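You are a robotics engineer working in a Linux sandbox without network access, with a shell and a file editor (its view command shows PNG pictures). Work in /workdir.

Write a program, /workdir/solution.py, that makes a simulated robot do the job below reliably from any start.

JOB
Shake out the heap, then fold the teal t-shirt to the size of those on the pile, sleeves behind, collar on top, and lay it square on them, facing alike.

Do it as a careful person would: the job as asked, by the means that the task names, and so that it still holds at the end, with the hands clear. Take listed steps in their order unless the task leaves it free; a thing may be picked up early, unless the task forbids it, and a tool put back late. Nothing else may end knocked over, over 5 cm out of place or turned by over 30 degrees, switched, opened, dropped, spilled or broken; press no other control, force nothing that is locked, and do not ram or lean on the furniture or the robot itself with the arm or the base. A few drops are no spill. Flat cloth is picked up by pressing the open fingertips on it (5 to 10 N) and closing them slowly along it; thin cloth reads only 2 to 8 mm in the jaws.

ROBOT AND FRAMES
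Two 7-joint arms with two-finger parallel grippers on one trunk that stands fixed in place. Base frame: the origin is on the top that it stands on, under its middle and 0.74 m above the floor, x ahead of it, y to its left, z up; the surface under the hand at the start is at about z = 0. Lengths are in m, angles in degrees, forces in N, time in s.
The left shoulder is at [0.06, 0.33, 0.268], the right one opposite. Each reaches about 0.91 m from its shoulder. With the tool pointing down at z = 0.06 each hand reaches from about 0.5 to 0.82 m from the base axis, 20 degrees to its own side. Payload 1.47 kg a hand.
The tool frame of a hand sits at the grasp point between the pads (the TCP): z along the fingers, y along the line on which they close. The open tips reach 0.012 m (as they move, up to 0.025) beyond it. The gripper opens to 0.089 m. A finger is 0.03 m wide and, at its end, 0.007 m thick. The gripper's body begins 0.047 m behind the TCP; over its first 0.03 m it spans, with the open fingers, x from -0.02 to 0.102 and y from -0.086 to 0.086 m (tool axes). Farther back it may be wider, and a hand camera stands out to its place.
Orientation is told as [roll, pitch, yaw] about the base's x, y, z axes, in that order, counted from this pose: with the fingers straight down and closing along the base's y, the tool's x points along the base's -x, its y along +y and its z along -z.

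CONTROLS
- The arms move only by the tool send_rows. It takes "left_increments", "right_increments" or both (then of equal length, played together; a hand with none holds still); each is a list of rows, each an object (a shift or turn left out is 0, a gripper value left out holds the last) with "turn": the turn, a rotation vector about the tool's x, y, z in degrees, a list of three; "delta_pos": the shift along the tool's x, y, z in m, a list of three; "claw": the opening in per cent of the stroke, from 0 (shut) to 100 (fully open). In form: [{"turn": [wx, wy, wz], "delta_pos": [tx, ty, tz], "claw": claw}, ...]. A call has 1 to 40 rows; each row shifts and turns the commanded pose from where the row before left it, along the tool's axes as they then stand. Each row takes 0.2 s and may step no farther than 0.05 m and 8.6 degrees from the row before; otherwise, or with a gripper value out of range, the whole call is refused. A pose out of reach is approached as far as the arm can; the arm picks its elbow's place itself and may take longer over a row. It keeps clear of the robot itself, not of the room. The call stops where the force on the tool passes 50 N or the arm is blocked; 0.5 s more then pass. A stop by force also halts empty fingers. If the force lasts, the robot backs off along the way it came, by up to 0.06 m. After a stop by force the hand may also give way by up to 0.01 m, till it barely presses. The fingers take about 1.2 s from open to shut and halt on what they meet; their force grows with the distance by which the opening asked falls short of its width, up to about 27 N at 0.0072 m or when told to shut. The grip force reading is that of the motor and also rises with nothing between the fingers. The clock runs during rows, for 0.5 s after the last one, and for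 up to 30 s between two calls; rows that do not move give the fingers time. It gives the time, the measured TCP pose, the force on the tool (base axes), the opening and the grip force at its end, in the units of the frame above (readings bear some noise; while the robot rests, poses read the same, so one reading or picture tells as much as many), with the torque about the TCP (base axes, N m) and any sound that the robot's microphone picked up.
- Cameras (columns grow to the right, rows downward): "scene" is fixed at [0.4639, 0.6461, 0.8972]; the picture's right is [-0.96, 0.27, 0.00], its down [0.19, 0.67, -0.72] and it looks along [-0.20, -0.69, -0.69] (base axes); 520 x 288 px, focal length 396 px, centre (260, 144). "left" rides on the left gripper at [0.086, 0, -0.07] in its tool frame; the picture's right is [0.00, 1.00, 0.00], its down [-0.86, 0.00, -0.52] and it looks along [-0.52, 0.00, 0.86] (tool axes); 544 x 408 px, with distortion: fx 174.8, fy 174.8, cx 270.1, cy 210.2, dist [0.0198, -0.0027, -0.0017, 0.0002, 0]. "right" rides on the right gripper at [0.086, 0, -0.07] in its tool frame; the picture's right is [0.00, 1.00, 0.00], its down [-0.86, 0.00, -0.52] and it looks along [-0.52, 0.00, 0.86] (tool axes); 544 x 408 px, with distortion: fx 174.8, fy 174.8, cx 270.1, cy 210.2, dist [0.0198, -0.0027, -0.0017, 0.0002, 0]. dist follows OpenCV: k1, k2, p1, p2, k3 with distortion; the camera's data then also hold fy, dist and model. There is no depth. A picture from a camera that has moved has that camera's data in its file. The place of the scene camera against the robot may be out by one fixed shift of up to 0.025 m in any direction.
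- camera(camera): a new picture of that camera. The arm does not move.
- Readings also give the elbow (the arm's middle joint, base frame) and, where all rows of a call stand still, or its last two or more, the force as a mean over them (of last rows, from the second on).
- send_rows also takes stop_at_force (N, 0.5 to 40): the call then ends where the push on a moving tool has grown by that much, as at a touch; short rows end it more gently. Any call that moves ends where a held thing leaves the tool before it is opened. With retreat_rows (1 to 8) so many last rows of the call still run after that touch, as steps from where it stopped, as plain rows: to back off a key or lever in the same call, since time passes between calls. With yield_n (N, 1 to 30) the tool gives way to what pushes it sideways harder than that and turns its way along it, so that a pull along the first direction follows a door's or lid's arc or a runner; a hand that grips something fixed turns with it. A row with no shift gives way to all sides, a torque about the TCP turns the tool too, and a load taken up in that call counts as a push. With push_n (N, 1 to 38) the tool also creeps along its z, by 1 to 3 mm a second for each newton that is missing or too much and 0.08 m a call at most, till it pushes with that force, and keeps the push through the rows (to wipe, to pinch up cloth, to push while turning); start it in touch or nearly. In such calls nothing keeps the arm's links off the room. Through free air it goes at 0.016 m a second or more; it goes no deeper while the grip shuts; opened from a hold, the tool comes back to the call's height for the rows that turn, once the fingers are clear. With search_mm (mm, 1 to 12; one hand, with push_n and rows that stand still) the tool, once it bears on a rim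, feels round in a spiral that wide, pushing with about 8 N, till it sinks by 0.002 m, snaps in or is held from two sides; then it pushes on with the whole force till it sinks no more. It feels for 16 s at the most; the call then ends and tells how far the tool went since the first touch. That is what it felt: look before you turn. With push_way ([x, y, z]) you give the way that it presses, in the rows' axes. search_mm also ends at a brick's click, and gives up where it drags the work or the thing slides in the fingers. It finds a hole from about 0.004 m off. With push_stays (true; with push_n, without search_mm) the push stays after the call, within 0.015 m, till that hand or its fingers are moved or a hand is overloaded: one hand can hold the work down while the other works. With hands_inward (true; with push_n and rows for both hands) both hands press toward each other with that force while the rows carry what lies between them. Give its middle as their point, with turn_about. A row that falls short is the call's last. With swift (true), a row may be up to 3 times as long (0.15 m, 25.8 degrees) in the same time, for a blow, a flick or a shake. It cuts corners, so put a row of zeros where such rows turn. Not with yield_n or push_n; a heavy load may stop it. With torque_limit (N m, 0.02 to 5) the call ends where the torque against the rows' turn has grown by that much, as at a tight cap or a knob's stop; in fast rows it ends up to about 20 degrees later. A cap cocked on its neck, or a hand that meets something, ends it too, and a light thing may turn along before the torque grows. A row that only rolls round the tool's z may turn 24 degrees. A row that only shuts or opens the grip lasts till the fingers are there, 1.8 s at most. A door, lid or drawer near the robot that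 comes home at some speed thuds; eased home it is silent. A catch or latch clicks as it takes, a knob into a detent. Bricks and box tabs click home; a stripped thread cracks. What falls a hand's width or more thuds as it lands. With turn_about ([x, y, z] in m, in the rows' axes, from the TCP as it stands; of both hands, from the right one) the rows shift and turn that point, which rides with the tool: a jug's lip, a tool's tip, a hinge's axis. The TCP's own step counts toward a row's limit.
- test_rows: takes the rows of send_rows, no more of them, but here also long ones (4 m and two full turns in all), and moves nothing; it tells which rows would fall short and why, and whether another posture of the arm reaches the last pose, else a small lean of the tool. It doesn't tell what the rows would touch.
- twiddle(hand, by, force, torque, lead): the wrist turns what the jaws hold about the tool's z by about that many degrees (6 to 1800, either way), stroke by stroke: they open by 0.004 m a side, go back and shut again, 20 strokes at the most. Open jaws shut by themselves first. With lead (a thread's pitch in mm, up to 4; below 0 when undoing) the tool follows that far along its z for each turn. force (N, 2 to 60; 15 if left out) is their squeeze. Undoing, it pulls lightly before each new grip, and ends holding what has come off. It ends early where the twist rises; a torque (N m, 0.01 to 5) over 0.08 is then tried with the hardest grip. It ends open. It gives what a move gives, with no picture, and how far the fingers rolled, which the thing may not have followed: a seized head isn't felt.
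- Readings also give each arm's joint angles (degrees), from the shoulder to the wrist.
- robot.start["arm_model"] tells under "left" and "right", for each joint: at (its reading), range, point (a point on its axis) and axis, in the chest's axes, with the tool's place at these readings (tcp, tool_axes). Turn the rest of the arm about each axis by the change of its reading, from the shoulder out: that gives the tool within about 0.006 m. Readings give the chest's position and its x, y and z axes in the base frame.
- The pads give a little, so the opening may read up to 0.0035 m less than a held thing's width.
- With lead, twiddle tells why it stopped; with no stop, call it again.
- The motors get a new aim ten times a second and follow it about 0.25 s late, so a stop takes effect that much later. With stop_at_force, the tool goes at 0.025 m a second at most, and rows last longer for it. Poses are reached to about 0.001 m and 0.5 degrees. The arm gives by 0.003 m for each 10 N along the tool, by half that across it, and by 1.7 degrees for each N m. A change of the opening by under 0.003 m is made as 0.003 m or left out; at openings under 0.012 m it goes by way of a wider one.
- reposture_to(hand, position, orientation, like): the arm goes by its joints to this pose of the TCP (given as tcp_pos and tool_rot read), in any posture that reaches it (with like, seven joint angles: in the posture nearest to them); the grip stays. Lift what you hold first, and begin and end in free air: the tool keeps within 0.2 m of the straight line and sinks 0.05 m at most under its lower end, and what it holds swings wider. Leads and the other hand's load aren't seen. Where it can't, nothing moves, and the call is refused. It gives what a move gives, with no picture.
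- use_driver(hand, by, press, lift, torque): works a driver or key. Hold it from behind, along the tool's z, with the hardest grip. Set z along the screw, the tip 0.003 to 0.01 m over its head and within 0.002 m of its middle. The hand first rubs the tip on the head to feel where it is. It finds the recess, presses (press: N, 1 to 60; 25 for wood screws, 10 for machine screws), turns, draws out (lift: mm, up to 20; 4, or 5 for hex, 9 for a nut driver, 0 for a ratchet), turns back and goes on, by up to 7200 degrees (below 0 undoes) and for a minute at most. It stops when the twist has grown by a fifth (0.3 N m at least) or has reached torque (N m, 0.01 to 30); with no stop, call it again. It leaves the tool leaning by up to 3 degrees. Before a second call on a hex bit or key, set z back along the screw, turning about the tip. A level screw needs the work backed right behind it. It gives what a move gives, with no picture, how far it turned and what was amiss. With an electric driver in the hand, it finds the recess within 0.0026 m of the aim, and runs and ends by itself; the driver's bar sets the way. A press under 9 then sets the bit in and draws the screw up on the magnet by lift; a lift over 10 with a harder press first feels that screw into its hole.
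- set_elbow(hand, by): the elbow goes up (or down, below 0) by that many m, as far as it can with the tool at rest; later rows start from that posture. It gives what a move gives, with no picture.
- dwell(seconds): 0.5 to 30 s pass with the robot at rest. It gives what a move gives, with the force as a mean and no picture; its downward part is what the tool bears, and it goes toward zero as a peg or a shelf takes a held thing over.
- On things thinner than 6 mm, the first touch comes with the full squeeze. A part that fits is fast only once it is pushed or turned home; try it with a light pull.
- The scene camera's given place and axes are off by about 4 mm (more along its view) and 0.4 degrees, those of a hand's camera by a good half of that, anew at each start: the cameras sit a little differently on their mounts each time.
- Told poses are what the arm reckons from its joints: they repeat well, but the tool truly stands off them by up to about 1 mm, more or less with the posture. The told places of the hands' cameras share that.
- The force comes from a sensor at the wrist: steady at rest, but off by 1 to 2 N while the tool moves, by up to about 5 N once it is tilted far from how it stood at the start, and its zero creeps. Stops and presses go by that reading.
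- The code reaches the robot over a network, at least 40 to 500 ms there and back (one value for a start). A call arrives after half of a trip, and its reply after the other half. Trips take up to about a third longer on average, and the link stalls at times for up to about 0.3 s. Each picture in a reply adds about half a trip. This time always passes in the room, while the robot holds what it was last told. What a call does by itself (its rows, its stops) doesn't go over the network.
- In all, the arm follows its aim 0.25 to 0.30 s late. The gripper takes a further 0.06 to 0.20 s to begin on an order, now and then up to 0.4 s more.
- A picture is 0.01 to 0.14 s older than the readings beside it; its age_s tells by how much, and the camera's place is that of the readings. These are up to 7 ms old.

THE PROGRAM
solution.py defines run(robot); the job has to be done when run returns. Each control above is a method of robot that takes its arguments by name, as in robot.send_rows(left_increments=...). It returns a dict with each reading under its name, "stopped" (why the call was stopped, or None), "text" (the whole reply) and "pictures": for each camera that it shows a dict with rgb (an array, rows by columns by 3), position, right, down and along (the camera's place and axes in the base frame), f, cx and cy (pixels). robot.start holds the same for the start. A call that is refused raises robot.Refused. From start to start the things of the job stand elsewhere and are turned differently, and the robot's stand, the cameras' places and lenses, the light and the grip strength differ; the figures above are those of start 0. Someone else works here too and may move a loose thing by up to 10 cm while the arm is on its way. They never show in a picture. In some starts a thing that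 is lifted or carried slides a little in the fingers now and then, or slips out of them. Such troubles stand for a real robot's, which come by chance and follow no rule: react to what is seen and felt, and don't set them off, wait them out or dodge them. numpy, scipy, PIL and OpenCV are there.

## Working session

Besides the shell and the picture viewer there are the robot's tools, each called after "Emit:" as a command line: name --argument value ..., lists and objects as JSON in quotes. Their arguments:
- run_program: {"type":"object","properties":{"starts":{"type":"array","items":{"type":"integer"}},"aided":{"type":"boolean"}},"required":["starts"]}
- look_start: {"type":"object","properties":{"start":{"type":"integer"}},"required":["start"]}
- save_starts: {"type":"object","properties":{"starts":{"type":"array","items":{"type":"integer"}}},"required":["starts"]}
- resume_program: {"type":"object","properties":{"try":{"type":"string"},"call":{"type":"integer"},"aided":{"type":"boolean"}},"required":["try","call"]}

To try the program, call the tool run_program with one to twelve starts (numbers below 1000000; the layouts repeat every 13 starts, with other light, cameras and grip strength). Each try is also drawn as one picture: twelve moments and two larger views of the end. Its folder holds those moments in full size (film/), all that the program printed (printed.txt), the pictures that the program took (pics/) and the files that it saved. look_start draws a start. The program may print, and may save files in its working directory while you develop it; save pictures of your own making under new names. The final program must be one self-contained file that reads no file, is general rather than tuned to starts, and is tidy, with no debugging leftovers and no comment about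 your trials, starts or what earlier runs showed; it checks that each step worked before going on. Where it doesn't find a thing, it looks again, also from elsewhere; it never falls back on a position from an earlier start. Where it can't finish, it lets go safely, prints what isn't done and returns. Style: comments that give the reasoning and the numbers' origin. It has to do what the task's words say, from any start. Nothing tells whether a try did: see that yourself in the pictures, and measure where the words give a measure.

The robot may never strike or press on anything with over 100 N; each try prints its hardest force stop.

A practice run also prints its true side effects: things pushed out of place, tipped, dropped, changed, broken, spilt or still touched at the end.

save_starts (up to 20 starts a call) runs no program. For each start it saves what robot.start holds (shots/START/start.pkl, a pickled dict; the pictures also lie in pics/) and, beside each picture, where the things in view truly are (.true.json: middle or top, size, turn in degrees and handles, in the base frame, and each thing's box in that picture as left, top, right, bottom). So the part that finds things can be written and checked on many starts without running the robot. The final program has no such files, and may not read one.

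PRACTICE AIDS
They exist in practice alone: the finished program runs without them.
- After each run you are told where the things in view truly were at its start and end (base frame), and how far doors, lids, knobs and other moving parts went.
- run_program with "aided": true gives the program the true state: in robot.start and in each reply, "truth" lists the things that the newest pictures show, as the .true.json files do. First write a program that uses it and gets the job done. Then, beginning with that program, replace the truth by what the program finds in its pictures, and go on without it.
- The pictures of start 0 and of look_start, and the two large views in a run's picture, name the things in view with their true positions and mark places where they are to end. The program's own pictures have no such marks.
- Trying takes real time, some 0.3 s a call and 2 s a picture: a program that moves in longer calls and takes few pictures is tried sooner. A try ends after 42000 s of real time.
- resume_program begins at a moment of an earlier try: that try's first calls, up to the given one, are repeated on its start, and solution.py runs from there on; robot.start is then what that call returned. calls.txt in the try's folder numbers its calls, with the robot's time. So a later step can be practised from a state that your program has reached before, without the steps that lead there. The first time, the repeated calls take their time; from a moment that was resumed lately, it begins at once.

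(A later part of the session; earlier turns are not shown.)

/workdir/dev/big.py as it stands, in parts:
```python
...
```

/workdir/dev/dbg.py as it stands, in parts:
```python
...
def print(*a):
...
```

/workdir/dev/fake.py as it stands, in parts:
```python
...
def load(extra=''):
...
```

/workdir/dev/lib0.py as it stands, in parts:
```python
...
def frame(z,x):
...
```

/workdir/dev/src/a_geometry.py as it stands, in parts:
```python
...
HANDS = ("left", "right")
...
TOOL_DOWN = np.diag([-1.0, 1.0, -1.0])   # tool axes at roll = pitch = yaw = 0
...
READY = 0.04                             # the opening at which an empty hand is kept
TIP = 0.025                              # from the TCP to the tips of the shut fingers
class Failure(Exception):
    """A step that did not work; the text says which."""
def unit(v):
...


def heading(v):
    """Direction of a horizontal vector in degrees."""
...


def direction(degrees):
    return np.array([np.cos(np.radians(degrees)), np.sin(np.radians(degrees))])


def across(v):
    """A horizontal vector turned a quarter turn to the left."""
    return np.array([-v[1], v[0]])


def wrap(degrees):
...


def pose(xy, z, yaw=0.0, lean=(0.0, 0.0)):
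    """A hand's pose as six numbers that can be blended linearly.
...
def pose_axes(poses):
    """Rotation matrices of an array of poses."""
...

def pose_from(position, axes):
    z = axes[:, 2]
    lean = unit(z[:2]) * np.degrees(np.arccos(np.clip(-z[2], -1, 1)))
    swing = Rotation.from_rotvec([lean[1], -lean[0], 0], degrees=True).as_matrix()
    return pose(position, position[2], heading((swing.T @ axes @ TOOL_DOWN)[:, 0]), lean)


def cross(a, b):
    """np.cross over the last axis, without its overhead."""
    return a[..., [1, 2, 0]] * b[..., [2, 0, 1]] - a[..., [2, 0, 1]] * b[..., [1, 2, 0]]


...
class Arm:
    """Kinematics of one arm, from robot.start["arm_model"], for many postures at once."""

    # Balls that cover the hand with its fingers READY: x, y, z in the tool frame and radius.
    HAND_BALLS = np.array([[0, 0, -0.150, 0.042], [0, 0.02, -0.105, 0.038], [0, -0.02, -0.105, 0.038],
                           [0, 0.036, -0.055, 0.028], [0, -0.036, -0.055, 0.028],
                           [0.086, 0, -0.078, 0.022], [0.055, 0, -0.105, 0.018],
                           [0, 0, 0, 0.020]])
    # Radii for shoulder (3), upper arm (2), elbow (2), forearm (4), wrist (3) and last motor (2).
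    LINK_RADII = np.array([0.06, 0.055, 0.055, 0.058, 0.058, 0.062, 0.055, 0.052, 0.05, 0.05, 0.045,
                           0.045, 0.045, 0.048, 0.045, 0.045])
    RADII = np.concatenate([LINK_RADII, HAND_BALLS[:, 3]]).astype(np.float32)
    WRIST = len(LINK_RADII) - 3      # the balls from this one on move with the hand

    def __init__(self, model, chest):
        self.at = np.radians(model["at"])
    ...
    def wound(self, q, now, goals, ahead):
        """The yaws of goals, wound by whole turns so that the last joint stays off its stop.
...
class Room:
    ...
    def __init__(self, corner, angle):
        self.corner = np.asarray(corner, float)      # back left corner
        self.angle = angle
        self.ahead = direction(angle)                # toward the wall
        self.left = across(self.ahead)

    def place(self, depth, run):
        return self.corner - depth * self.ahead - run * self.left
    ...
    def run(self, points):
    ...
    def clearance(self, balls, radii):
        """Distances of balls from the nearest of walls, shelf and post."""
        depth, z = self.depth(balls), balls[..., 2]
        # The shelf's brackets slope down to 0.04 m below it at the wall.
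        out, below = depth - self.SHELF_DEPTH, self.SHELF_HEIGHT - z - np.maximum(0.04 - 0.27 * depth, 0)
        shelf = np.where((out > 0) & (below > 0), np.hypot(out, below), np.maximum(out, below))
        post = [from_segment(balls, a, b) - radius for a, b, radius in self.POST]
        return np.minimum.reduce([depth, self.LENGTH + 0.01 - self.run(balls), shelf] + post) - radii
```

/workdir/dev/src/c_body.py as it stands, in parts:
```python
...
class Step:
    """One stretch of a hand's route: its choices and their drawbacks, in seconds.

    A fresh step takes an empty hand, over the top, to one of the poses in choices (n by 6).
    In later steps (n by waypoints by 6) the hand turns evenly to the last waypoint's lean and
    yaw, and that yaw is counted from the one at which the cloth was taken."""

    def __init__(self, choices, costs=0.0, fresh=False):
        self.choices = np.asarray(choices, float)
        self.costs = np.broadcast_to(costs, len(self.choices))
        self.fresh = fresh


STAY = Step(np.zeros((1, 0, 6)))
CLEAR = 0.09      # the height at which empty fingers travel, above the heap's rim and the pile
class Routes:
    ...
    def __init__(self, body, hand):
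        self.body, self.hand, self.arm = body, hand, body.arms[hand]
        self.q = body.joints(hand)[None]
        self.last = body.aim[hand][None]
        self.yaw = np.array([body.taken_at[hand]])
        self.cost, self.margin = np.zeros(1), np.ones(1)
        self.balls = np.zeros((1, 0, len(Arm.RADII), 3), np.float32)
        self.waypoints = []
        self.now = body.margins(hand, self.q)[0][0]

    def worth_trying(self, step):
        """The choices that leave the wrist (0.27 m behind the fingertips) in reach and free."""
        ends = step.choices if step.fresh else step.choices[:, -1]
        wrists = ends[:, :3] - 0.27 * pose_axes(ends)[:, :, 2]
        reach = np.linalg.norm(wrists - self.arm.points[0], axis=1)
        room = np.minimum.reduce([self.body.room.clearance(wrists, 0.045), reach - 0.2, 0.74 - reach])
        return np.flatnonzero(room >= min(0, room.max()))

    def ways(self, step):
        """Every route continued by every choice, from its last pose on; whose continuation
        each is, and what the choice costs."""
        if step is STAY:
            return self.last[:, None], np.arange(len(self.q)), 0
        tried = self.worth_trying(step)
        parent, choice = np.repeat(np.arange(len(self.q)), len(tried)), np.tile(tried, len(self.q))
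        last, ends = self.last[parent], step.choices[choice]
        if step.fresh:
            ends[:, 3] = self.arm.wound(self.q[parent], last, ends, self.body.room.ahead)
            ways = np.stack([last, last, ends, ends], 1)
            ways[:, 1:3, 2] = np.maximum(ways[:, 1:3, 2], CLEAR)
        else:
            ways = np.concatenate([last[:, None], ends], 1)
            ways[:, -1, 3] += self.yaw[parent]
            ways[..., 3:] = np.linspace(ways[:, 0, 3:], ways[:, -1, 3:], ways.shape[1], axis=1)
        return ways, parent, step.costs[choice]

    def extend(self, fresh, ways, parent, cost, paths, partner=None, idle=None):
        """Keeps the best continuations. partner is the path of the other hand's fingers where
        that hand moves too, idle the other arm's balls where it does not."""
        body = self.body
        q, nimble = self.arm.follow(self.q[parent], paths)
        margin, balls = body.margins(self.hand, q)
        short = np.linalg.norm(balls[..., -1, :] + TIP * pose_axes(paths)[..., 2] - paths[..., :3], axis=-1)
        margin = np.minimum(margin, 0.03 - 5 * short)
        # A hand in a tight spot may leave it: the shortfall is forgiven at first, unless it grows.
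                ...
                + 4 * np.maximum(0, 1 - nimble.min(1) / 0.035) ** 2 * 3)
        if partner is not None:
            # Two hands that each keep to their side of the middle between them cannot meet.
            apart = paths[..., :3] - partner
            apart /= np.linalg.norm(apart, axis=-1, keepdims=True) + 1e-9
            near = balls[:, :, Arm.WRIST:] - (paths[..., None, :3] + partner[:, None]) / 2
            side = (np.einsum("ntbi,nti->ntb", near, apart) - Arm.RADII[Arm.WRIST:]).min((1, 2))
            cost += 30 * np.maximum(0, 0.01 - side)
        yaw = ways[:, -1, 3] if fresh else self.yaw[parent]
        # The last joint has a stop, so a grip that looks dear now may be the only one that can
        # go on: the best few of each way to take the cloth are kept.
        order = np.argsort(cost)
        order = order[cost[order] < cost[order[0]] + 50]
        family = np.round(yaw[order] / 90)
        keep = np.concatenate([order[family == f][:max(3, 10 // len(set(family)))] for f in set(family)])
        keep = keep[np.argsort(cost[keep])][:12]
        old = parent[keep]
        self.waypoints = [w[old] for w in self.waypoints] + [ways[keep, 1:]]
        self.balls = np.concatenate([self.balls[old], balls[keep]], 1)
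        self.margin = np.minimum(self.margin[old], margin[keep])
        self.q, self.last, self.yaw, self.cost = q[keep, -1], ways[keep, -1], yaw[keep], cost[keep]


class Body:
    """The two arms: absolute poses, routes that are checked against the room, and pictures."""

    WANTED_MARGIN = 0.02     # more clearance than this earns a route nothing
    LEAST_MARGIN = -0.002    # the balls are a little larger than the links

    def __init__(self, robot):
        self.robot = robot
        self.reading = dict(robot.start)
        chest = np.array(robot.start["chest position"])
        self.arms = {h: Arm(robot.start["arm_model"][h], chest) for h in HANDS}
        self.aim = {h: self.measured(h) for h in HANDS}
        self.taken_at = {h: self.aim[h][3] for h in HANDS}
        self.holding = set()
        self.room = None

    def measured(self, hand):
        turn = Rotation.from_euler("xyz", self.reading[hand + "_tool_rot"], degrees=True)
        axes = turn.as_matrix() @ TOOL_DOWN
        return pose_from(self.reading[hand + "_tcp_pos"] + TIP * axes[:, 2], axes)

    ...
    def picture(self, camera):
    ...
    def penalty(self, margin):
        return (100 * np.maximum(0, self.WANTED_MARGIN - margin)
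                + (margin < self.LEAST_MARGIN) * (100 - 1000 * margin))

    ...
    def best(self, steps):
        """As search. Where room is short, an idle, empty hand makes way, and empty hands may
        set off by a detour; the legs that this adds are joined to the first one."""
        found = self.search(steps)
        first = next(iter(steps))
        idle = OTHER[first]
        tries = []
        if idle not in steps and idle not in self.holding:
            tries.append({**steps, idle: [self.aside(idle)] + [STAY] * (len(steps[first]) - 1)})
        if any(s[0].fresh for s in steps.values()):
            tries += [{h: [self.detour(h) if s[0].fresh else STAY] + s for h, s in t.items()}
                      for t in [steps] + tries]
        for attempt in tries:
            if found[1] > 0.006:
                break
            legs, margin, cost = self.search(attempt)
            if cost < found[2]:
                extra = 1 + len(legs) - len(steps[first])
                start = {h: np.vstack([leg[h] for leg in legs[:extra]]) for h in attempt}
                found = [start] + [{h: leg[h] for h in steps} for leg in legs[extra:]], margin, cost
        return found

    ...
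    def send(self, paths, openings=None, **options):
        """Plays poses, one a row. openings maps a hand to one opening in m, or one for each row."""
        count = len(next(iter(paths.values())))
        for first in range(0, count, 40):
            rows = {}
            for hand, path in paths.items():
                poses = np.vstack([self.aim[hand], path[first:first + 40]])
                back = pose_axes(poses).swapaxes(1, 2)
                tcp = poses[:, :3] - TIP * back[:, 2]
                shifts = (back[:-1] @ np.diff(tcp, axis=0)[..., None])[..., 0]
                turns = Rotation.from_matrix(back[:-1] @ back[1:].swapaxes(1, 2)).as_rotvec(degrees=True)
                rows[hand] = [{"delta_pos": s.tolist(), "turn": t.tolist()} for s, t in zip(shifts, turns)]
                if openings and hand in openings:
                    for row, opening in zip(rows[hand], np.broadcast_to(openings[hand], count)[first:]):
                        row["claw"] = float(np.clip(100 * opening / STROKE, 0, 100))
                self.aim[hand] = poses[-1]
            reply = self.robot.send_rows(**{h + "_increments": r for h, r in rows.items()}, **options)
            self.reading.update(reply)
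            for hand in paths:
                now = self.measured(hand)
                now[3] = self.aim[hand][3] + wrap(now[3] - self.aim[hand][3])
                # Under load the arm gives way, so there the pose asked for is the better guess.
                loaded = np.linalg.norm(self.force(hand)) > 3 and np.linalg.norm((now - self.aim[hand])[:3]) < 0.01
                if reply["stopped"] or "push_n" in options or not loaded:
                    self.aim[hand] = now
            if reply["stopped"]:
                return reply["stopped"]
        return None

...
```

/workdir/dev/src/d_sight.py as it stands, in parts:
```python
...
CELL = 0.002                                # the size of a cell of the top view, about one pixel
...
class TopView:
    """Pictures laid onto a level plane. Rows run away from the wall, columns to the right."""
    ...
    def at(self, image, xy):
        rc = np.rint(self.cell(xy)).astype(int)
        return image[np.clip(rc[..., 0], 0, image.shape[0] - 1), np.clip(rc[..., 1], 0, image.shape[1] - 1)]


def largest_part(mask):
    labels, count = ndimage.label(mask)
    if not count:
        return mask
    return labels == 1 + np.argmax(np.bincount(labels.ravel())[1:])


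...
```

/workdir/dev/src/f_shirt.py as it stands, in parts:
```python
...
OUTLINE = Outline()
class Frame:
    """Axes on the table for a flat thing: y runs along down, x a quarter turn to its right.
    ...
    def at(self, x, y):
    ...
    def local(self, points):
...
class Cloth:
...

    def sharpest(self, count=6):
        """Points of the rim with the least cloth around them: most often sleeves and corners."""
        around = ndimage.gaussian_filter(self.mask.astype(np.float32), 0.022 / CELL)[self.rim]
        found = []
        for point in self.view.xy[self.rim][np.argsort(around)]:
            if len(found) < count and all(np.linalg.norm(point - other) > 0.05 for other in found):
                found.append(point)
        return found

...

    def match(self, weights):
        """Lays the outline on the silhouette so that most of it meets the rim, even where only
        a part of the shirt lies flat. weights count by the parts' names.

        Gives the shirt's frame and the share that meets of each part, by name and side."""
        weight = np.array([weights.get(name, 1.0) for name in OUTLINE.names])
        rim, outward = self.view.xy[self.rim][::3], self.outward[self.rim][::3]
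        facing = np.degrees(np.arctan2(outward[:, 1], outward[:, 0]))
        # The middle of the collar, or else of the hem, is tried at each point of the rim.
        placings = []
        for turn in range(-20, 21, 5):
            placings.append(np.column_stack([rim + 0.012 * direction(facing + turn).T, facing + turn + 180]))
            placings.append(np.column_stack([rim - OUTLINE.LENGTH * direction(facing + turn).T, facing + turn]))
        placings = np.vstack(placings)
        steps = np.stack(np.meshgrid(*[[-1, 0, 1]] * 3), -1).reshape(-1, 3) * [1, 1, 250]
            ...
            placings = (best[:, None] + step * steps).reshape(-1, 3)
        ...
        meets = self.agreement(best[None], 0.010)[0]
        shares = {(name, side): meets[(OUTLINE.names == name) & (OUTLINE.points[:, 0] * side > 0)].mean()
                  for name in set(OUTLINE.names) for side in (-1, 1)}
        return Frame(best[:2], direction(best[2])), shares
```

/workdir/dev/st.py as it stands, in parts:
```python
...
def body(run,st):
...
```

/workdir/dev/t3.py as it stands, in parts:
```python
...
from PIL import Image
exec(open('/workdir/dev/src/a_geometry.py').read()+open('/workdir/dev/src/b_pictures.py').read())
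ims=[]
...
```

View /workdir/dev/m.png

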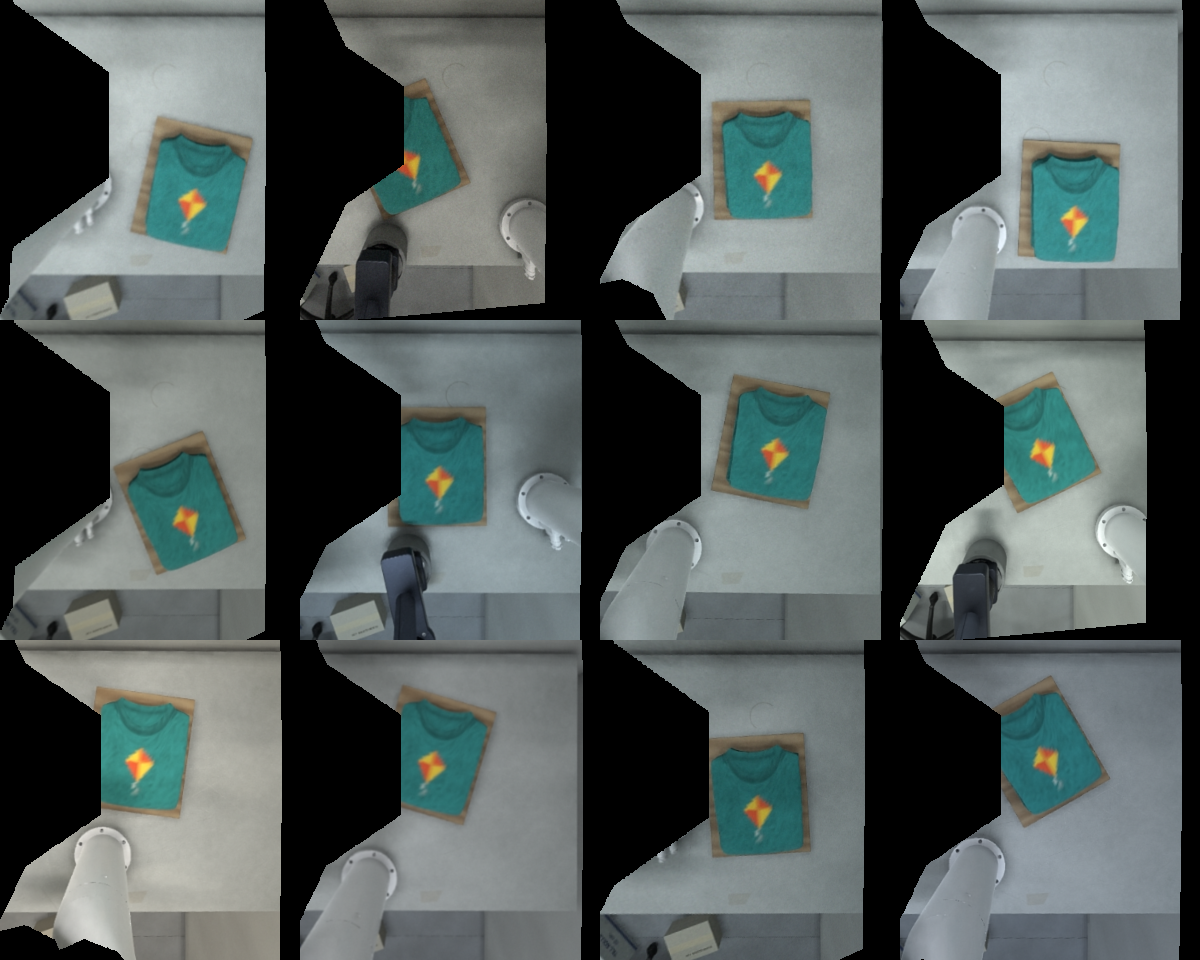

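```bash
cd /workdir/dev; mkdir -p old/c2; cp -r src common.py e4.py e5.py why.py old/c2/; python - <<'E'
import re
def sub(f,a,b,n=1):
    s=open(f).read(); assert a in s,(f,a); open(f,'w').write(s.replace(a,b,n))
f='src/a_geometry.py'
sub(f,'''    return np.array([np.cos(np.radians(degrees)), np.sin(np.radians(degrees))])''','''    return np.array([np.cos(np.radians(degrees)), np.sin(np.radians(degrees))])


def above(xy, z):
    return np.array([xy[0], xy[1], z])''')
s=open(f).read(); a=s.index('def pose_from'); b=s.index('def cross(')
s=s[:a]+'''def pose_from(places, axes, near_yaw=0.0):
    """The poses that have these fingertip places and rotation matrices."""
    z = axes[..., 2]
    level = np.linalg.norm(z[..., :2], axis=-1, keepdims=True)
    poses = np.concatenate([places, 0 * level, z[..., :2] / (level + 1e-12)
                            * np.degrees(np.arctan2(level, -z[..., 2:]))], -1)
    twist = pose_axes(poses).swapaxes(-1, -2) @ axes
    yaw = np.degrees(np.arctan2(twist[..., 0, 1], twist[..., 0, 0]))
    poses[..., 3] = near_yaw + wrap(yaw - near_yaw)
    return poses


'''+s[b:]; open(f,'w').write(s)
sub(f,'''    # Balls that cover the hand with its fingers READY: x, y, z in the tool frame and radius.
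    HAND_BALLS = np.array([[0, 0, -0.150, 0.042], [0, 0.02, -0.105, 0.038], [0, -0.02, -0.105, 0.038],
                           [0, 0.036, -0.055, 0.028], [0, -0.036, -0.055, 0.028],
                           [0.086, 0, -0.078, 0.022], [0.055, 0, -0.105, 0.018],
                           [0, 0, 0, 0.020]])''','''    # Balls that cover the hand with its fingers READY (x, y, z in the tool frame, and radius):
    # flange with plug, body, linkage, camera with its stalk, the box opposite, and the fingers.
    HAND_BALLS = np.array([[0, 0.02, -0.160, 0.044], [0, -0.02, -0.160, 0.044],
                           [0, 0.02, -0.105, 0.038], [0, -0.02, -0.105, 0.038],
                           [0, 0.036, -0.055, 0.030], [0, -0.036, -0.055, 0.030],
                           [0.086, 0, -0.078, 0.024], [0.055, 0, -0.105, 0.018],
                           [-0.038, 0, -0.085, 0.026], [-0.038, 0, -0.115, 0.026],
                           [0, 0, 0, 0.020]])''')
sub(f,'''        self.left = across(self.ahead)
''','''        self.left = across(self.ahead)
        self.pile = None
''')
sub(f,'''        """Distances of balls from the nearest of walls, shelf and post."""''','''        """Distances of balls from the nearest of walls, shelf, post and pile."""''')
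sub(f,'''        return np.minimum.reduce([depth, self.LENGTH + 0.01 - self.run(balls), shelf] + post) - radii''','''        pile = [self.pile.distance(balls)] if self.pile else []
        return np.minimum.reduce([depth, self.LENGTH + 0.01 - self.run(balls), shelf] + post + pile) - radii''')
f='src/c_body.py'
sub(f,'''    In later steps (n by waypoints by 6) the hand turns evenly to the last waypoint's lean and
    yaw, and that yaw is counted from the one at which the cloth was taken."""''','''    In later steps (n by waypoints by 6) the hand turns evenly to the last waypoint's yaw and
    lean, which count from the hand's bearing as it took the cloth. Waypoints that are places
    alone (n by waypoints by 3) leave the bearing as it is."""''')
sub(f,'''STAY = Step(np.zeros((1, 0, 6)))''','''STAY = Step(np.zeros((1, 0, 3)))''')
sub(f,'''        self.yaw = np.array([body.taken_at[hand]])''','''        self.taken = body.taken_at[hand][None]''')
s=open(f).read(); a=s.index('    def worth_trying'); b=s.index('    def extend')
s=s[:a]+'''    def ways(self, step):
        """Every route continued by every choice, from its last pose on; whose continuation
        each is, and what the choice costs."""
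        parent, choice = np.divmod(np.arange(len(self.q) * len(step.choices)), len(step.choices))
        last, ends = self.last[parent], step.choices[choice]
        if step.fresh:
            ends[:, 3] = self.arm.wound(self.q[parent], last, ends, self.body.room.ahead)
            ways = np.stack([last, last, ends, ends], 1)
            ways[:, 1:3, 2] = np.maximum(ways[:, 1:3, 2], CLEAR)
        else:
            ways = np.repeat(last[:, None], 1 + ends.shape[1], 1)
            ways[:, 1:, :3] = ends[..., :3]
            if ends.shape[2] == 6:
                taken, end = self.taken[parent], ends[:, -1]
                end = pose_from(end[:, :3], pose_axes(end) @ TOOL_DOWN @ pose_axes(taken), end[:, 3] + taken[:, 3])
                ways[..., 3:] = np.linspace(last[:, 3:], end[:, 3:], ways.shape[1], axis=1)
        # Only those are worth trying that leave the wrist, 0.27 m behind the fingertips, in
        # reach and free.
        wrists = ways[:, -1, :3] - 0.27 * pose_axes(ways[:, -1])[:, :, 2]
        reach = np.linalg.norm(wrists - self.arm.points[0], axis=1)
        room = np.minimum.reduce([self.body.room.clearance(wrists, 0.045), reach - 0.17, 0.74 - reach])
        worth = room >= min(0, room.max() - 0.01)
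        return ways[worth], parent[worth], step.costs[choice[worth]]

'''+s[b:]; open(f,'w').write(s)
sub(f,'''        yaw = ways[:, -1, 3] if fresh else self.yaw[parent]''','''        taken = ways[:, -1] if fresh else self.taken[parent]''')
sub(f,'''np.round(yaw[order] / 90)''','''np.round(taken[order, 3] / 90)''')
sub(f,'''        self.q, self.last, self.yaw, self.cost = q[keep, -1], ways[keep, -1], yaw[keep], cost[keep]''','''        self.q, self.last, self.taken, self.cost = q[keep, -1], ways[keep, -1], taken[keep], cost[keep]''')
sub(f,'''    WANTED_MARGIN = 0.02     # more clearance than this earns a route nothing
    LEAST_MARGIN = -0.002    # the balls are a little larger than the links''','''    WANTED_MARGIN = 0.025    # more clearance than this earns a route nothing
    LEAST_MARGIN = 0.002''')
sub(f,'''{h: self.aim[h][3] for h in HANDS}''','''dict(self.aim)''')
sub(f,'''    def measured(self, hand):''','''    def measured(self, hand, near_yaw=0.0):''')
sub(f,'''+ TIP * axes[:, 2], axes)''','''+ TIP * axes[:, 2], axes, near_yaw)''')
sub(f,'''                now = self.measured(hand)
                now[3] = self.aim[hand][3] + wrap(now[3] - self.aim[hand][3])
''','''                now = self.measured(hand, self.aim[hand][3])
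''')
sub(f,'''            if found[1] > 0.006:''','''            if found[1] > 0.008:''')
sub(f,'''(100 - 1000 * margin))''','''(100 - 1000 * margin))''')
E
cat > src/e_steps.py <<'E'


# ---------------------------------------------------------------- steps that routes are made of

def leans(*sizes):
    return np.array([(0, 0)] + [size * direction(d) for size in sizes for d in range(0, 360, 45)])


HIGH_LEANS = leans(25, 45, 65, 85)     # under the shelf a raised hand has to lie nearly level
LOW_LEANS = leans(15, 30, 45, 60)


def pitches(way, sizes, sideways=(0,)):
    """Leans toward way (below 0: away from it), which turn held cloth about its own edge."""
    return np.array([size * way + side * across(way) for size in sizes for side in sideways])


def through(points, turn=0.0, twists=(0,), choices=HIGH_LEANS, weight=1.0, liked=(0, 0)):
    """A step through points that ends turned by turn and any of twists, with any lean in choices."""
    ends = np.array([[turn + twist, *lean] for twist in twists for lean in choices])
    ways = np.zeros((len(ends), len(points), 6))
    ways[..., :3], ways[..., 3:] = points, ends[:, None]
    costs = np.abs(ends[:, 0] - turn) + np.linalg.norm(ends[:, 1:] - liked, axis=1)
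    return Step(ways, weight * costs / 60)


def arc(start, end, height, count=6):
    """Points on an arch from start to end (each x, y, z) that rises by height."""
    angles = np.pi * np.arange(1, count + 1) / count
    points = start + (np.asarray(end) - start) * (1 - np.cos(angles))[:, None] / 2
    points[:, 2] += height * np.sin(angles)
    return points


class Pinch:
    """A place to pinch cloth. The fingers stand open along the line out, and meet at point.

    With one_sided, the inner finger stays on point and the outer one sweeps the cloth's edge
    up to it, so that the rest of the cloth is not drawn along."""

    HOVER = 0.012

    def __init__(self, point, out, opening=READY, one_sided=False, twists=(0,), surface=0.002, force=7):
        self.point, self.out, self.opening = np.asarray(point, float), unit(out), opening
        self.reach = opening / 2 if one_sided else 0.0
        self.twists, self.surface, self.force = twists, surface, force

    def approach(self):
        """A step to just over the cloth.

        The hand may tilt about the closing line only, so that both fingers touch alike; the
        lower corner of the 0.03 m wide fingers then comes first."""
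        ways, costs = [], []
        for twist in self.twists:
            out = direction(heading(self.out) + twist)
            for yaw in heading(out) + np.array([-90, 90]):
                for tilt in (0, -12, 12, -24, 24, -36, 36):
                    z = self.surface + self.HOVER + 0.015 * abs(np.sin(np.radians(tilt)))
                    ways.append(pose(self.point + self.reach * out, z, yaw, tilt * direction(yaw)))
                    costs.append((tilt / 18) ** 2 + abs(twist) / 20)
        return Step(ways, costs, fresh=True)
E
python - <<'E'
import fake,numpy as np
G=fake.load(); rng=np.random.default_rng(0)
p=rng.uniform(-1,1,(5,6))*[1,1,1,400,60,60]; print(np.abs(G['pose_from'](p[:,:3],G['pose_axes'](p),p[:,3]+30)-p).max(), G['pose_from'](p[0,:3],G['pose_axes'](p[0])),p[0])
import json
for s in (0,1,2): 
    import glob
    T={}
    for f in glob.glob(f'../shots/{s}/pics/*.true.json'):
        j=json.load(open(f)); j=j if isinstance(j,list) else j.get('things',j)
        for t in j: T[t['name']+str(t.get('centre',t.get('top','')))]=t
    print([ {k:v for k,v in t.items() if k!='box'} for t in T.values() if t['name']!='teal t-shirt'])
E
```

```text
6.321698720057611e-11 [  0.27392337  -0.46042657  -0.91805295 -26.77789158  37.5924287
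  49.53066927] [ 2.73923375e-01 -4.60426572e-01 -9.18052952e-01 -3.86777892e+02
  3.75924287e+01  4.95306693e+01]
[]
[{'name': 'folded teal t-shirt', 'centre': [0.227, -0.038, 0.039], 'size': [0.189, 0.229, 0.021], 'yaw': -64.0, 'tilt': 0, 'foot_top_z': [0.029, 0.05]}, {'name': 'folded teal t-shirt', 'centre': [0.233, -0.036, 0.018], 'size': [0.189, 0.229, 0.021], 'yaw': -65.0, 'tilt': 0, 'foot_top_z': [0.006, 0.03]}, {'name': 'display board', 'centre': [0.229, -0.035, 0.004], 'size': [0.224, 0.27, 0.008], 'yaw': -65.0, 'tilt': 0, 'foot_top_z': [0.0, 0.008]}]
[{'name': 'folded teal t-shirt', 'centre': [0.164, -0.527, 0.039], 'size': [0.189, 0.229, 0.021], 'yaw': -87.0, 'tilt': 0, 'foot_top_z': [0.029, 0.05]}, {'name': 'folded teal t-shirt', 'centre': [0.173, -0.524, 0.018], 'size': [0.189, 0.229, 0.021], 'yaw': -89.0, 'tilt': 0, 'foot_top_z': [0.006, 0.03]}, {'name': 'display board', 'centre': [0.167, -0.525, 0.004], 'size': [0.224, 0.27, 0.008], 'yaw': -88.0, 'tilt': 0, 'foot_top_z': [0.0, 0.008]}]
```

```bash
cd /workdir/dev; python - <<'E'
def sub(f,a,b,n=1):
    s=open(f).read(); assert a in s,(f,a); open(f,'w').write(s.replace(a,b,n))
f='src/e_steps.py'
sub(f,'''one_sided=False, twists=(0,), surface=0.002, force=7):''','''one_sided=False, twists=(0,), lean=(0, 0), surface=0.002):''')
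sub(f,'''        self.twists, self.surface, self.force = twists, surface, force''','''        self.twists, self.lean, self.surface = twists, lean, surface''')
sub(f,'''                    costs.append((tilt / 18) ** 2 + abs(twist) / 20)''','''                    costs.append(np.sum((ways[-1][4:] - self.lean) ** 2) / 18 ** 2 + abs(twist) / 20)''')
f='src/f_shirt.py'
sub(f,'''    def sharpest(self''','''    def edge(self, point, out, within=0.05):
        """Where the cloth ends on the line through point along out, over a finger's width."""
        along, beside = ((self.points - point) @ np.array([out, across(out)]).T).T
        near = (np.abs(along) < within)
        ends = [along[near & (np.abs(beside - b) < 0.004)].max(initial=-within) for b in (-0.01, 0, 0.01)]
        return point + out * np.median(ends)

    def sharpest(self''')
sub(f,'''    def match(self, weights):
        """Lays the outline on the silhouette so that most of it meets the rim, even where only
        a part of the shirt lies flat. weights count by the parts' names.

        Gives the shirt's frame and the share that meets of each part, by name and side."""
        weight = np.array([weights.get(name, 1.0) for name in OUTLINE.names])''','''    def match(self):
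        """Lays the outline on the silhouette so that most of it meets the rim, even where only
        a part of the shirt lies flat. The collar counts most, as nothing else has its shape.

        Gives the shirt's frame and the share that meets of each part, by name and side."""
        weight = np.array([{"collar": 3, "shoulder": 2, "sleeve": 1}.get(name, 0.5) for name in OUTLINE.names])''')
sub(f,'''        # The middle of the collar, or else of the hem, is tried at each point of the rim.
        placings = []
        for turn in range(-20, 21, 5):
            placings.append(np.column_stack([rim + 0.012 * direction(facing + turn).T, facing + turn + 180]))
            placings.append(np.column_stack([rim - OUTLINE.LENGTH * direction(facing + turn).T, facing + turn]))
        placings = np.vstack(placings)''','''        # The middle of the collar is tried at each point of the rim.
        placings = np.vstack([np.column_stack([rim + 0.012 * direction(facing + turn).T, facing + turn + 180])
                              for turn in range(-20, 21, 5)])''')
sub(f,'''meets[(OUTLINE.names == name) & (OUTLINE.points[:, 0] * side > 0)].mean()
                  for name in set(OUTLINE.names) for side in (-1, 1)}''','''meets[(OUTLINE.names == name) & (OUTLINE.points[:, 0] * side > 0)].mean()
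                  for name in set(OUTLINE.names) for side in (-1, 1)}''')
f='src/d_sight.py'
sub(f,'''def largest_part(mask):
    labels, count = ndimage.label(mask)
    if not count:
        return mask
    return labels == 1 + np.argmax(np.bincount(labels.ravel())[1:])
''','''    def cloth_parts(self, without=False):
        """The patches of cloth, the largest first, each with the share of wood around it."""
        labels, count = ndimage.label(ndimage.binary_opening((self.least_teal > 0.33) & ~without))
        bare = self.seen & (self.teal < 0.25)
        wood = self.warm > np.median(self.warm[bare]) + 0.17
        sizes = np.bincount(labels.ravel(), minlength=count + 1)[1:] * CELL ** 2
        parts = []
        for k in np.argsort(-sizes)[:np.sum(sizes > 0.006)]:
            mask = ndimage.binary_fill_holes(labels == k + 1)
            ring = ndimage.binary_dilation(mask, iterations=6) & ~mask & bare
            parts.append((mask, wood[ring].sum() / max(ring.sum(), 1)))
        return parts
''')
s=open(f).read().replace("image.shape[1] - 1)]\n\n\n    def cloth_parts","image.shape[1] - 1)]\n\n    def cloth_parts").replace("& ~without))","& ~np.asarray(without)))"); open(f,'w').write(s)
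E
cat > src/g_pile.py <<'E'


# ---------------------------------------------------------------- the pile

def rectangle(points):
    """Middle, direction of the longer side, width and length of the least rectangle round points."""
    middle, (a, b), angle = cv2.minAreaRect(points.astype(np.float32))
    return np.array(middle), direction(angle + 90 * (b > a)), min(a, b) + CELL, max(a, b) + CELL


def crossing(starts, ends):
    """The point nearest to some lines."""
    flats = [np.eye(3) - np.outer(unit(b - a), unit(b - a)) for a, b in zip(starts, ends)]
    return np.linalg.solve(sum(flats), sum(flat @ a for flat, a in zip(flats, starts)))


class Pile:
    """The folded shirts on their board. The frame starts in the middle of the collar's end."""

    BOARD = 0.02      # how far the board stands out around them

    def __init__(self, room, shots):
        """From two pictures, the first taken from straight above, where no side of it shows."""
        prints = []
        for shot in shots:
            view, mask = self.patch(room, shot, 0.05)
            spot = mask & ndimage.binary_erosion(view.warm > 0.55)
            if spot.sum() * CELL ** 2 < 3e-4:
                raise Failure("the print on the pile's top shirt was not seen")
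            prints.append(above(view.xy[spot].mean(0), 0.05))
        kite = crossing([picture["position"] for picture, _ in shots], prints)
        self.top = kite[2]
        # The top shirt is widest about half its thickness below its top.
        view, mask = self.patch(room, shots[0], self.top - 0.012)
        self.middle, along, self.width, self.length = rectangle(view.xy[mask])
        whole = view.seen[ndimage.binary_dilation(mask, iterations=2)].all()
        if not (whole and 0.015 < self.top < 0.15 and mask.sum() * CELL ** 2 > 0.85 * self.width * self.length):
            raise Failure("the pile was not seen whole")
        # The print lies on the chest, beyond the middle as seen from the collar.
        down = along * np.sign((kite[:2] - self.middle) @ along)
        self.frame = Frame(self.middle - down * self.length / 2, down)

    @staticmethod
    def patch(room, shot, height):
        view = TopView(room, [shot], height)
        on_wood = [mask for mask, wood in view.cloth_parts() if wood > 0.2]
        if not on_wood:
            raise Failure("the pile was not found")
        return view, on_wood[0]

    def outside(self, points):
        """How far points lie outside it, seen from above."""
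        beyond = np.abs(self.frame.local(points[..., :2]) - [0, self.length / 2]) - [self.width / 2, self.length / 2]
        return np.linalg.norm(np.maximum(beyond, 0), axis=-1)

    def distance(self, points):
        return np.hypot(self.outside(points), np.maximum(points[..., 2] - self.top, 0))

    def corners(self):
        return self.frame.at(np.array([-1, 1, 1, -1]) * self.width / 2, np.array([0, 0, 1, 1]) * self.length)
E
cat > t12.py <<'E'
import big,glob,numpy as np,cv2,pickle,json
G=big.G
for s in (0,1,2,3,4,5,6,7,8,10,11,12):
    v,D=big.view(f'../runs/007_start{s}/v01_survey.pkl'); parts=v.cloth_parts()
    print(s,[(round(m.sum()*4e-6,3),round(float(w),2)) for m,w in parts],end=' ')
    st=pickle.load(open(f'../shots/{s}/start.pkl','rb')); p=st['pictures']['right']
    try:
        P=G['Pile'](v.room,[D['shots'][1],(p,G['own_gripper'](p,True))]); print(P.middle.round(3),'w%.3f l%.3f top%.3f'%(P.width,P.length,P.top),'yaw %.1f'%(G['heading'](-P.frame.down)-90),end=' ')
    except G['Failure'] as f: print(f,end=' ')
    T={}
    for f in glob.glob(f'../shots/{s}/pics/*.true.json'):
        j=json.load(open(f)); j=j if isinstance(j,list) else j.get('things',j)
        for t in j:
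            if t['name'].startswith('folded') and t['centre'][2]>.03: T=t
    print(T.get('centre'),T.get('yaw'))
E
python t12.py
```

```text
0 [(np.float64(0.046), 0.4), (np.float64(0.03), 0.0)] the pile was not found None None
1 [(np.float64(0.029), 0.0), (np.float64(0.026), 0.59)] the print on the pile's top shirt was not seen [0.227, -0.038, 0.039] -64.0
2 [(np.float64(0.045), 0.39), (np.float64(0.028), 0.0)] the print on the pile's top shirt was not seen [0.164, -0.527, 0.039] -87.0
3 [(np.float64(0.045), 0.38), (np.float64(0.029), 0.0)] the pile was not found [0.169, -0.522, 0.039] -81.0
4 [(np.float64(0.044), 0.59), (np.float64(0.031), 0.0)] the pile was not found None None
5 [(np.float64(0.044), 0.44), (np.float64(0.027), 0.0)] the print on the pile's top shirt was not seen [0.182, -0.108, 0.039] -101.0
6 [(np.float64(0.046), 0.57), (np.float64(0.029), 0.0)] [ 0.332 -0.502] w0.186 l0.221 top0.050 yaw -88.0 [0.334, -0.499, 0.039] -89.0
7 [(np.float64(0.041), 0.35), (np.float64(0.032), 0.0)] the pile was not seen whole [0.277, -0.131, 0.039] -65.0
8 [(np.float64(0.044), 0.49), (np.float64(0.03), 0.0)] the print on the pile's top shirt was not seen [0.281, -0.419, 0.039] -99.0
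10 [(np.float64(0.04), 0.59), (np.float64(0.027), 0.0)] the pile was not seen whole [0.359, -0.416, 0.039] -94.0
11 [(np.float64(0.045), 0.63), (np.float64(0.027), 0.0)] the pile was not found [0.06, -0.54, 0.039] -96.0
12 [(np.float64(0.043), 0.54), (np.float64(0.03), 0.0)] the pile was not seen whole [0.33, -0.433, 0.039] -52.0
```

```bash
cd /workdir/dev; ls src; sed -n 1,75p src/e_steps.py; sed -n 60,85p src/d_sight.py
```

```text
a_geometry.py
b_pictures.py
c_body.py
d_sight.py
e_steps.py
f_shirt.py
g_pile.py


# ---------------------------------------------------------------- steps that routes are made of

def leans(*sizes):
    return np.array([(0, 0)] + [size * direction(d) for size in sizes for d in range(0, 360, 45)])


HIGH_LEANS = leans(25, 45, 65, 85)     # under the shelf a raised hand has to lie nearly level
LOW_LEANS = leans(15, 30, 45, 60)


def pitches(way, sizes, sideways=(0,)):
    """Leans toward way (below 0: away from it), which turn held cloth about its own edge."""
    return np.array([size * way + side * across(way) for size in sizes for side in sideways])


def through(points, turn=0.0, twists=(0,), choices=HIGH_LEANS, weight=1.0, liked=(0, 0)):
    """A step through points that ends turned by turn and any of twists, with any lean in choices."""
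    ends = np.array([[turn + twist, *lean] for twist in twists for lean in choices])
    ways = np.zeros((len(ends), len(points), 6))
    ways[..., :3], ways[..., 3:] = points, ends[:, None]
    costs = np.abs(ends[:, 0] - turn) + np.linalg.norm(ends[:, 1:] - liked, axis=1)
    return Step(ways, weight * costs / 60)


def arc(start, end, height, count=6):
    """Points on an arch from start to end (each x, y, z) that rises by height."""
    angles = np.pi * np.arange(1, count + 1) / count
    points = start + (np.asarray(end) - start) * (1 - np.cos(angles))[:, None] / 2
    points[:, 2] += height * np.sin(angles)
    return points


class Pinch:
    """A place to pinch cloth. The fingers stand open along the line out, and meet at point.

    With one_sided, the inner finger stays on point and the outer one sweeps the cloth's edge
    up to it, so that the rest of the cloth is not drawn along."""

    HOVER = 0.012

    def __init__(self, point, out, opening=READY, one_sided=False, twists=(0,), lean=(0, 0), surface=0.002):
        self.point, self.out, self.opening = np.asarray(point, float), unit(out), opening
        self.reach = opening / 2 if one_sided else 0.0
        self.twists, self.lean, self.surface = twists, lean, surface

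    def approach(self):
        """A step to just over the cloth.

        The hand may tilt about the closing line only, so that both fingers touch alike; the
        lower corner of the 0.03 m wide fingers then comes first."""
        ways, costs = [], []
        for twist in self.twists:
            out = direction(heading(self.out) + twist)
            for yaw in heading(out) + np.array([-90, 90]):
                for tilt in (0, -12, 12, -24, 24, -36, 36):
                    z = self.surface + self.HOVER + 0.015 * abs(np.sin(np.radians(tilt)))
                    ways.append(pose(self.point + self.reach * out, z, yaw, tilt * direction(yaw)))
                    costs.append(np.sum((ways[-1][4:] - self.lean) ** 2) / 18 ** 2 + abs(twist) / 20)
        return Step(ways, costs, fresh=True)
            self.rgb[use], self.teal[use], self.warm[use] = rgb[use], teal[use], warmth(rgb)[use]
            self.least_teal[seen] = np.minimum(self.least_teal, np.maximum(teal, warmth(rgb) - 0.2))[seen]
        self.seen = best > 0
        self.least_teal[~self.seen] = 0

    def cell(self, xy):
        """Row and column (not rounded) of base frame points."""
        return (np.stack([self.room.depth(xy), self.room.run(xy)], -1) - self.origin) / CELL

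    def at(self, image, xy):
        rc = np.rint(self.cell(xy)).astype(int)
        return image[np.clip(rc[..., 0], 0, image.shape[0] - 1), np.clip(rc[..., 1], 0, image.shape[1] - 1)]

    def cloth_parts(self, without=False):
        """The patches of cloth, the largest first, each with the share of wood around it."""
        labels, count = ndimage.label(ndimage.binary_opening((self.least_teal > 0.33) & ~np.asarray(without)))
        bare = self.seen & (self.teal < 0.25)
        wood = self.warm > np.median(self.warm[bare]) + 0.17
        sizes = np.bincount(labels.ravel(), minlength=count + 1)[1:] * CELL ** 2
        parts = []
        for k in np.argsort(-sizes)[:np.sum(sizes > 0.006)]:
            mask = ndimage.binary_fill_holes(labels == k + 1)
            ring = ndimage.binary_dilation(mask, iterations=6) & ~mask & bare
            parts.append((mask, wood[ring].sum() / max(ring.sum(), 1)))
        return parts
```

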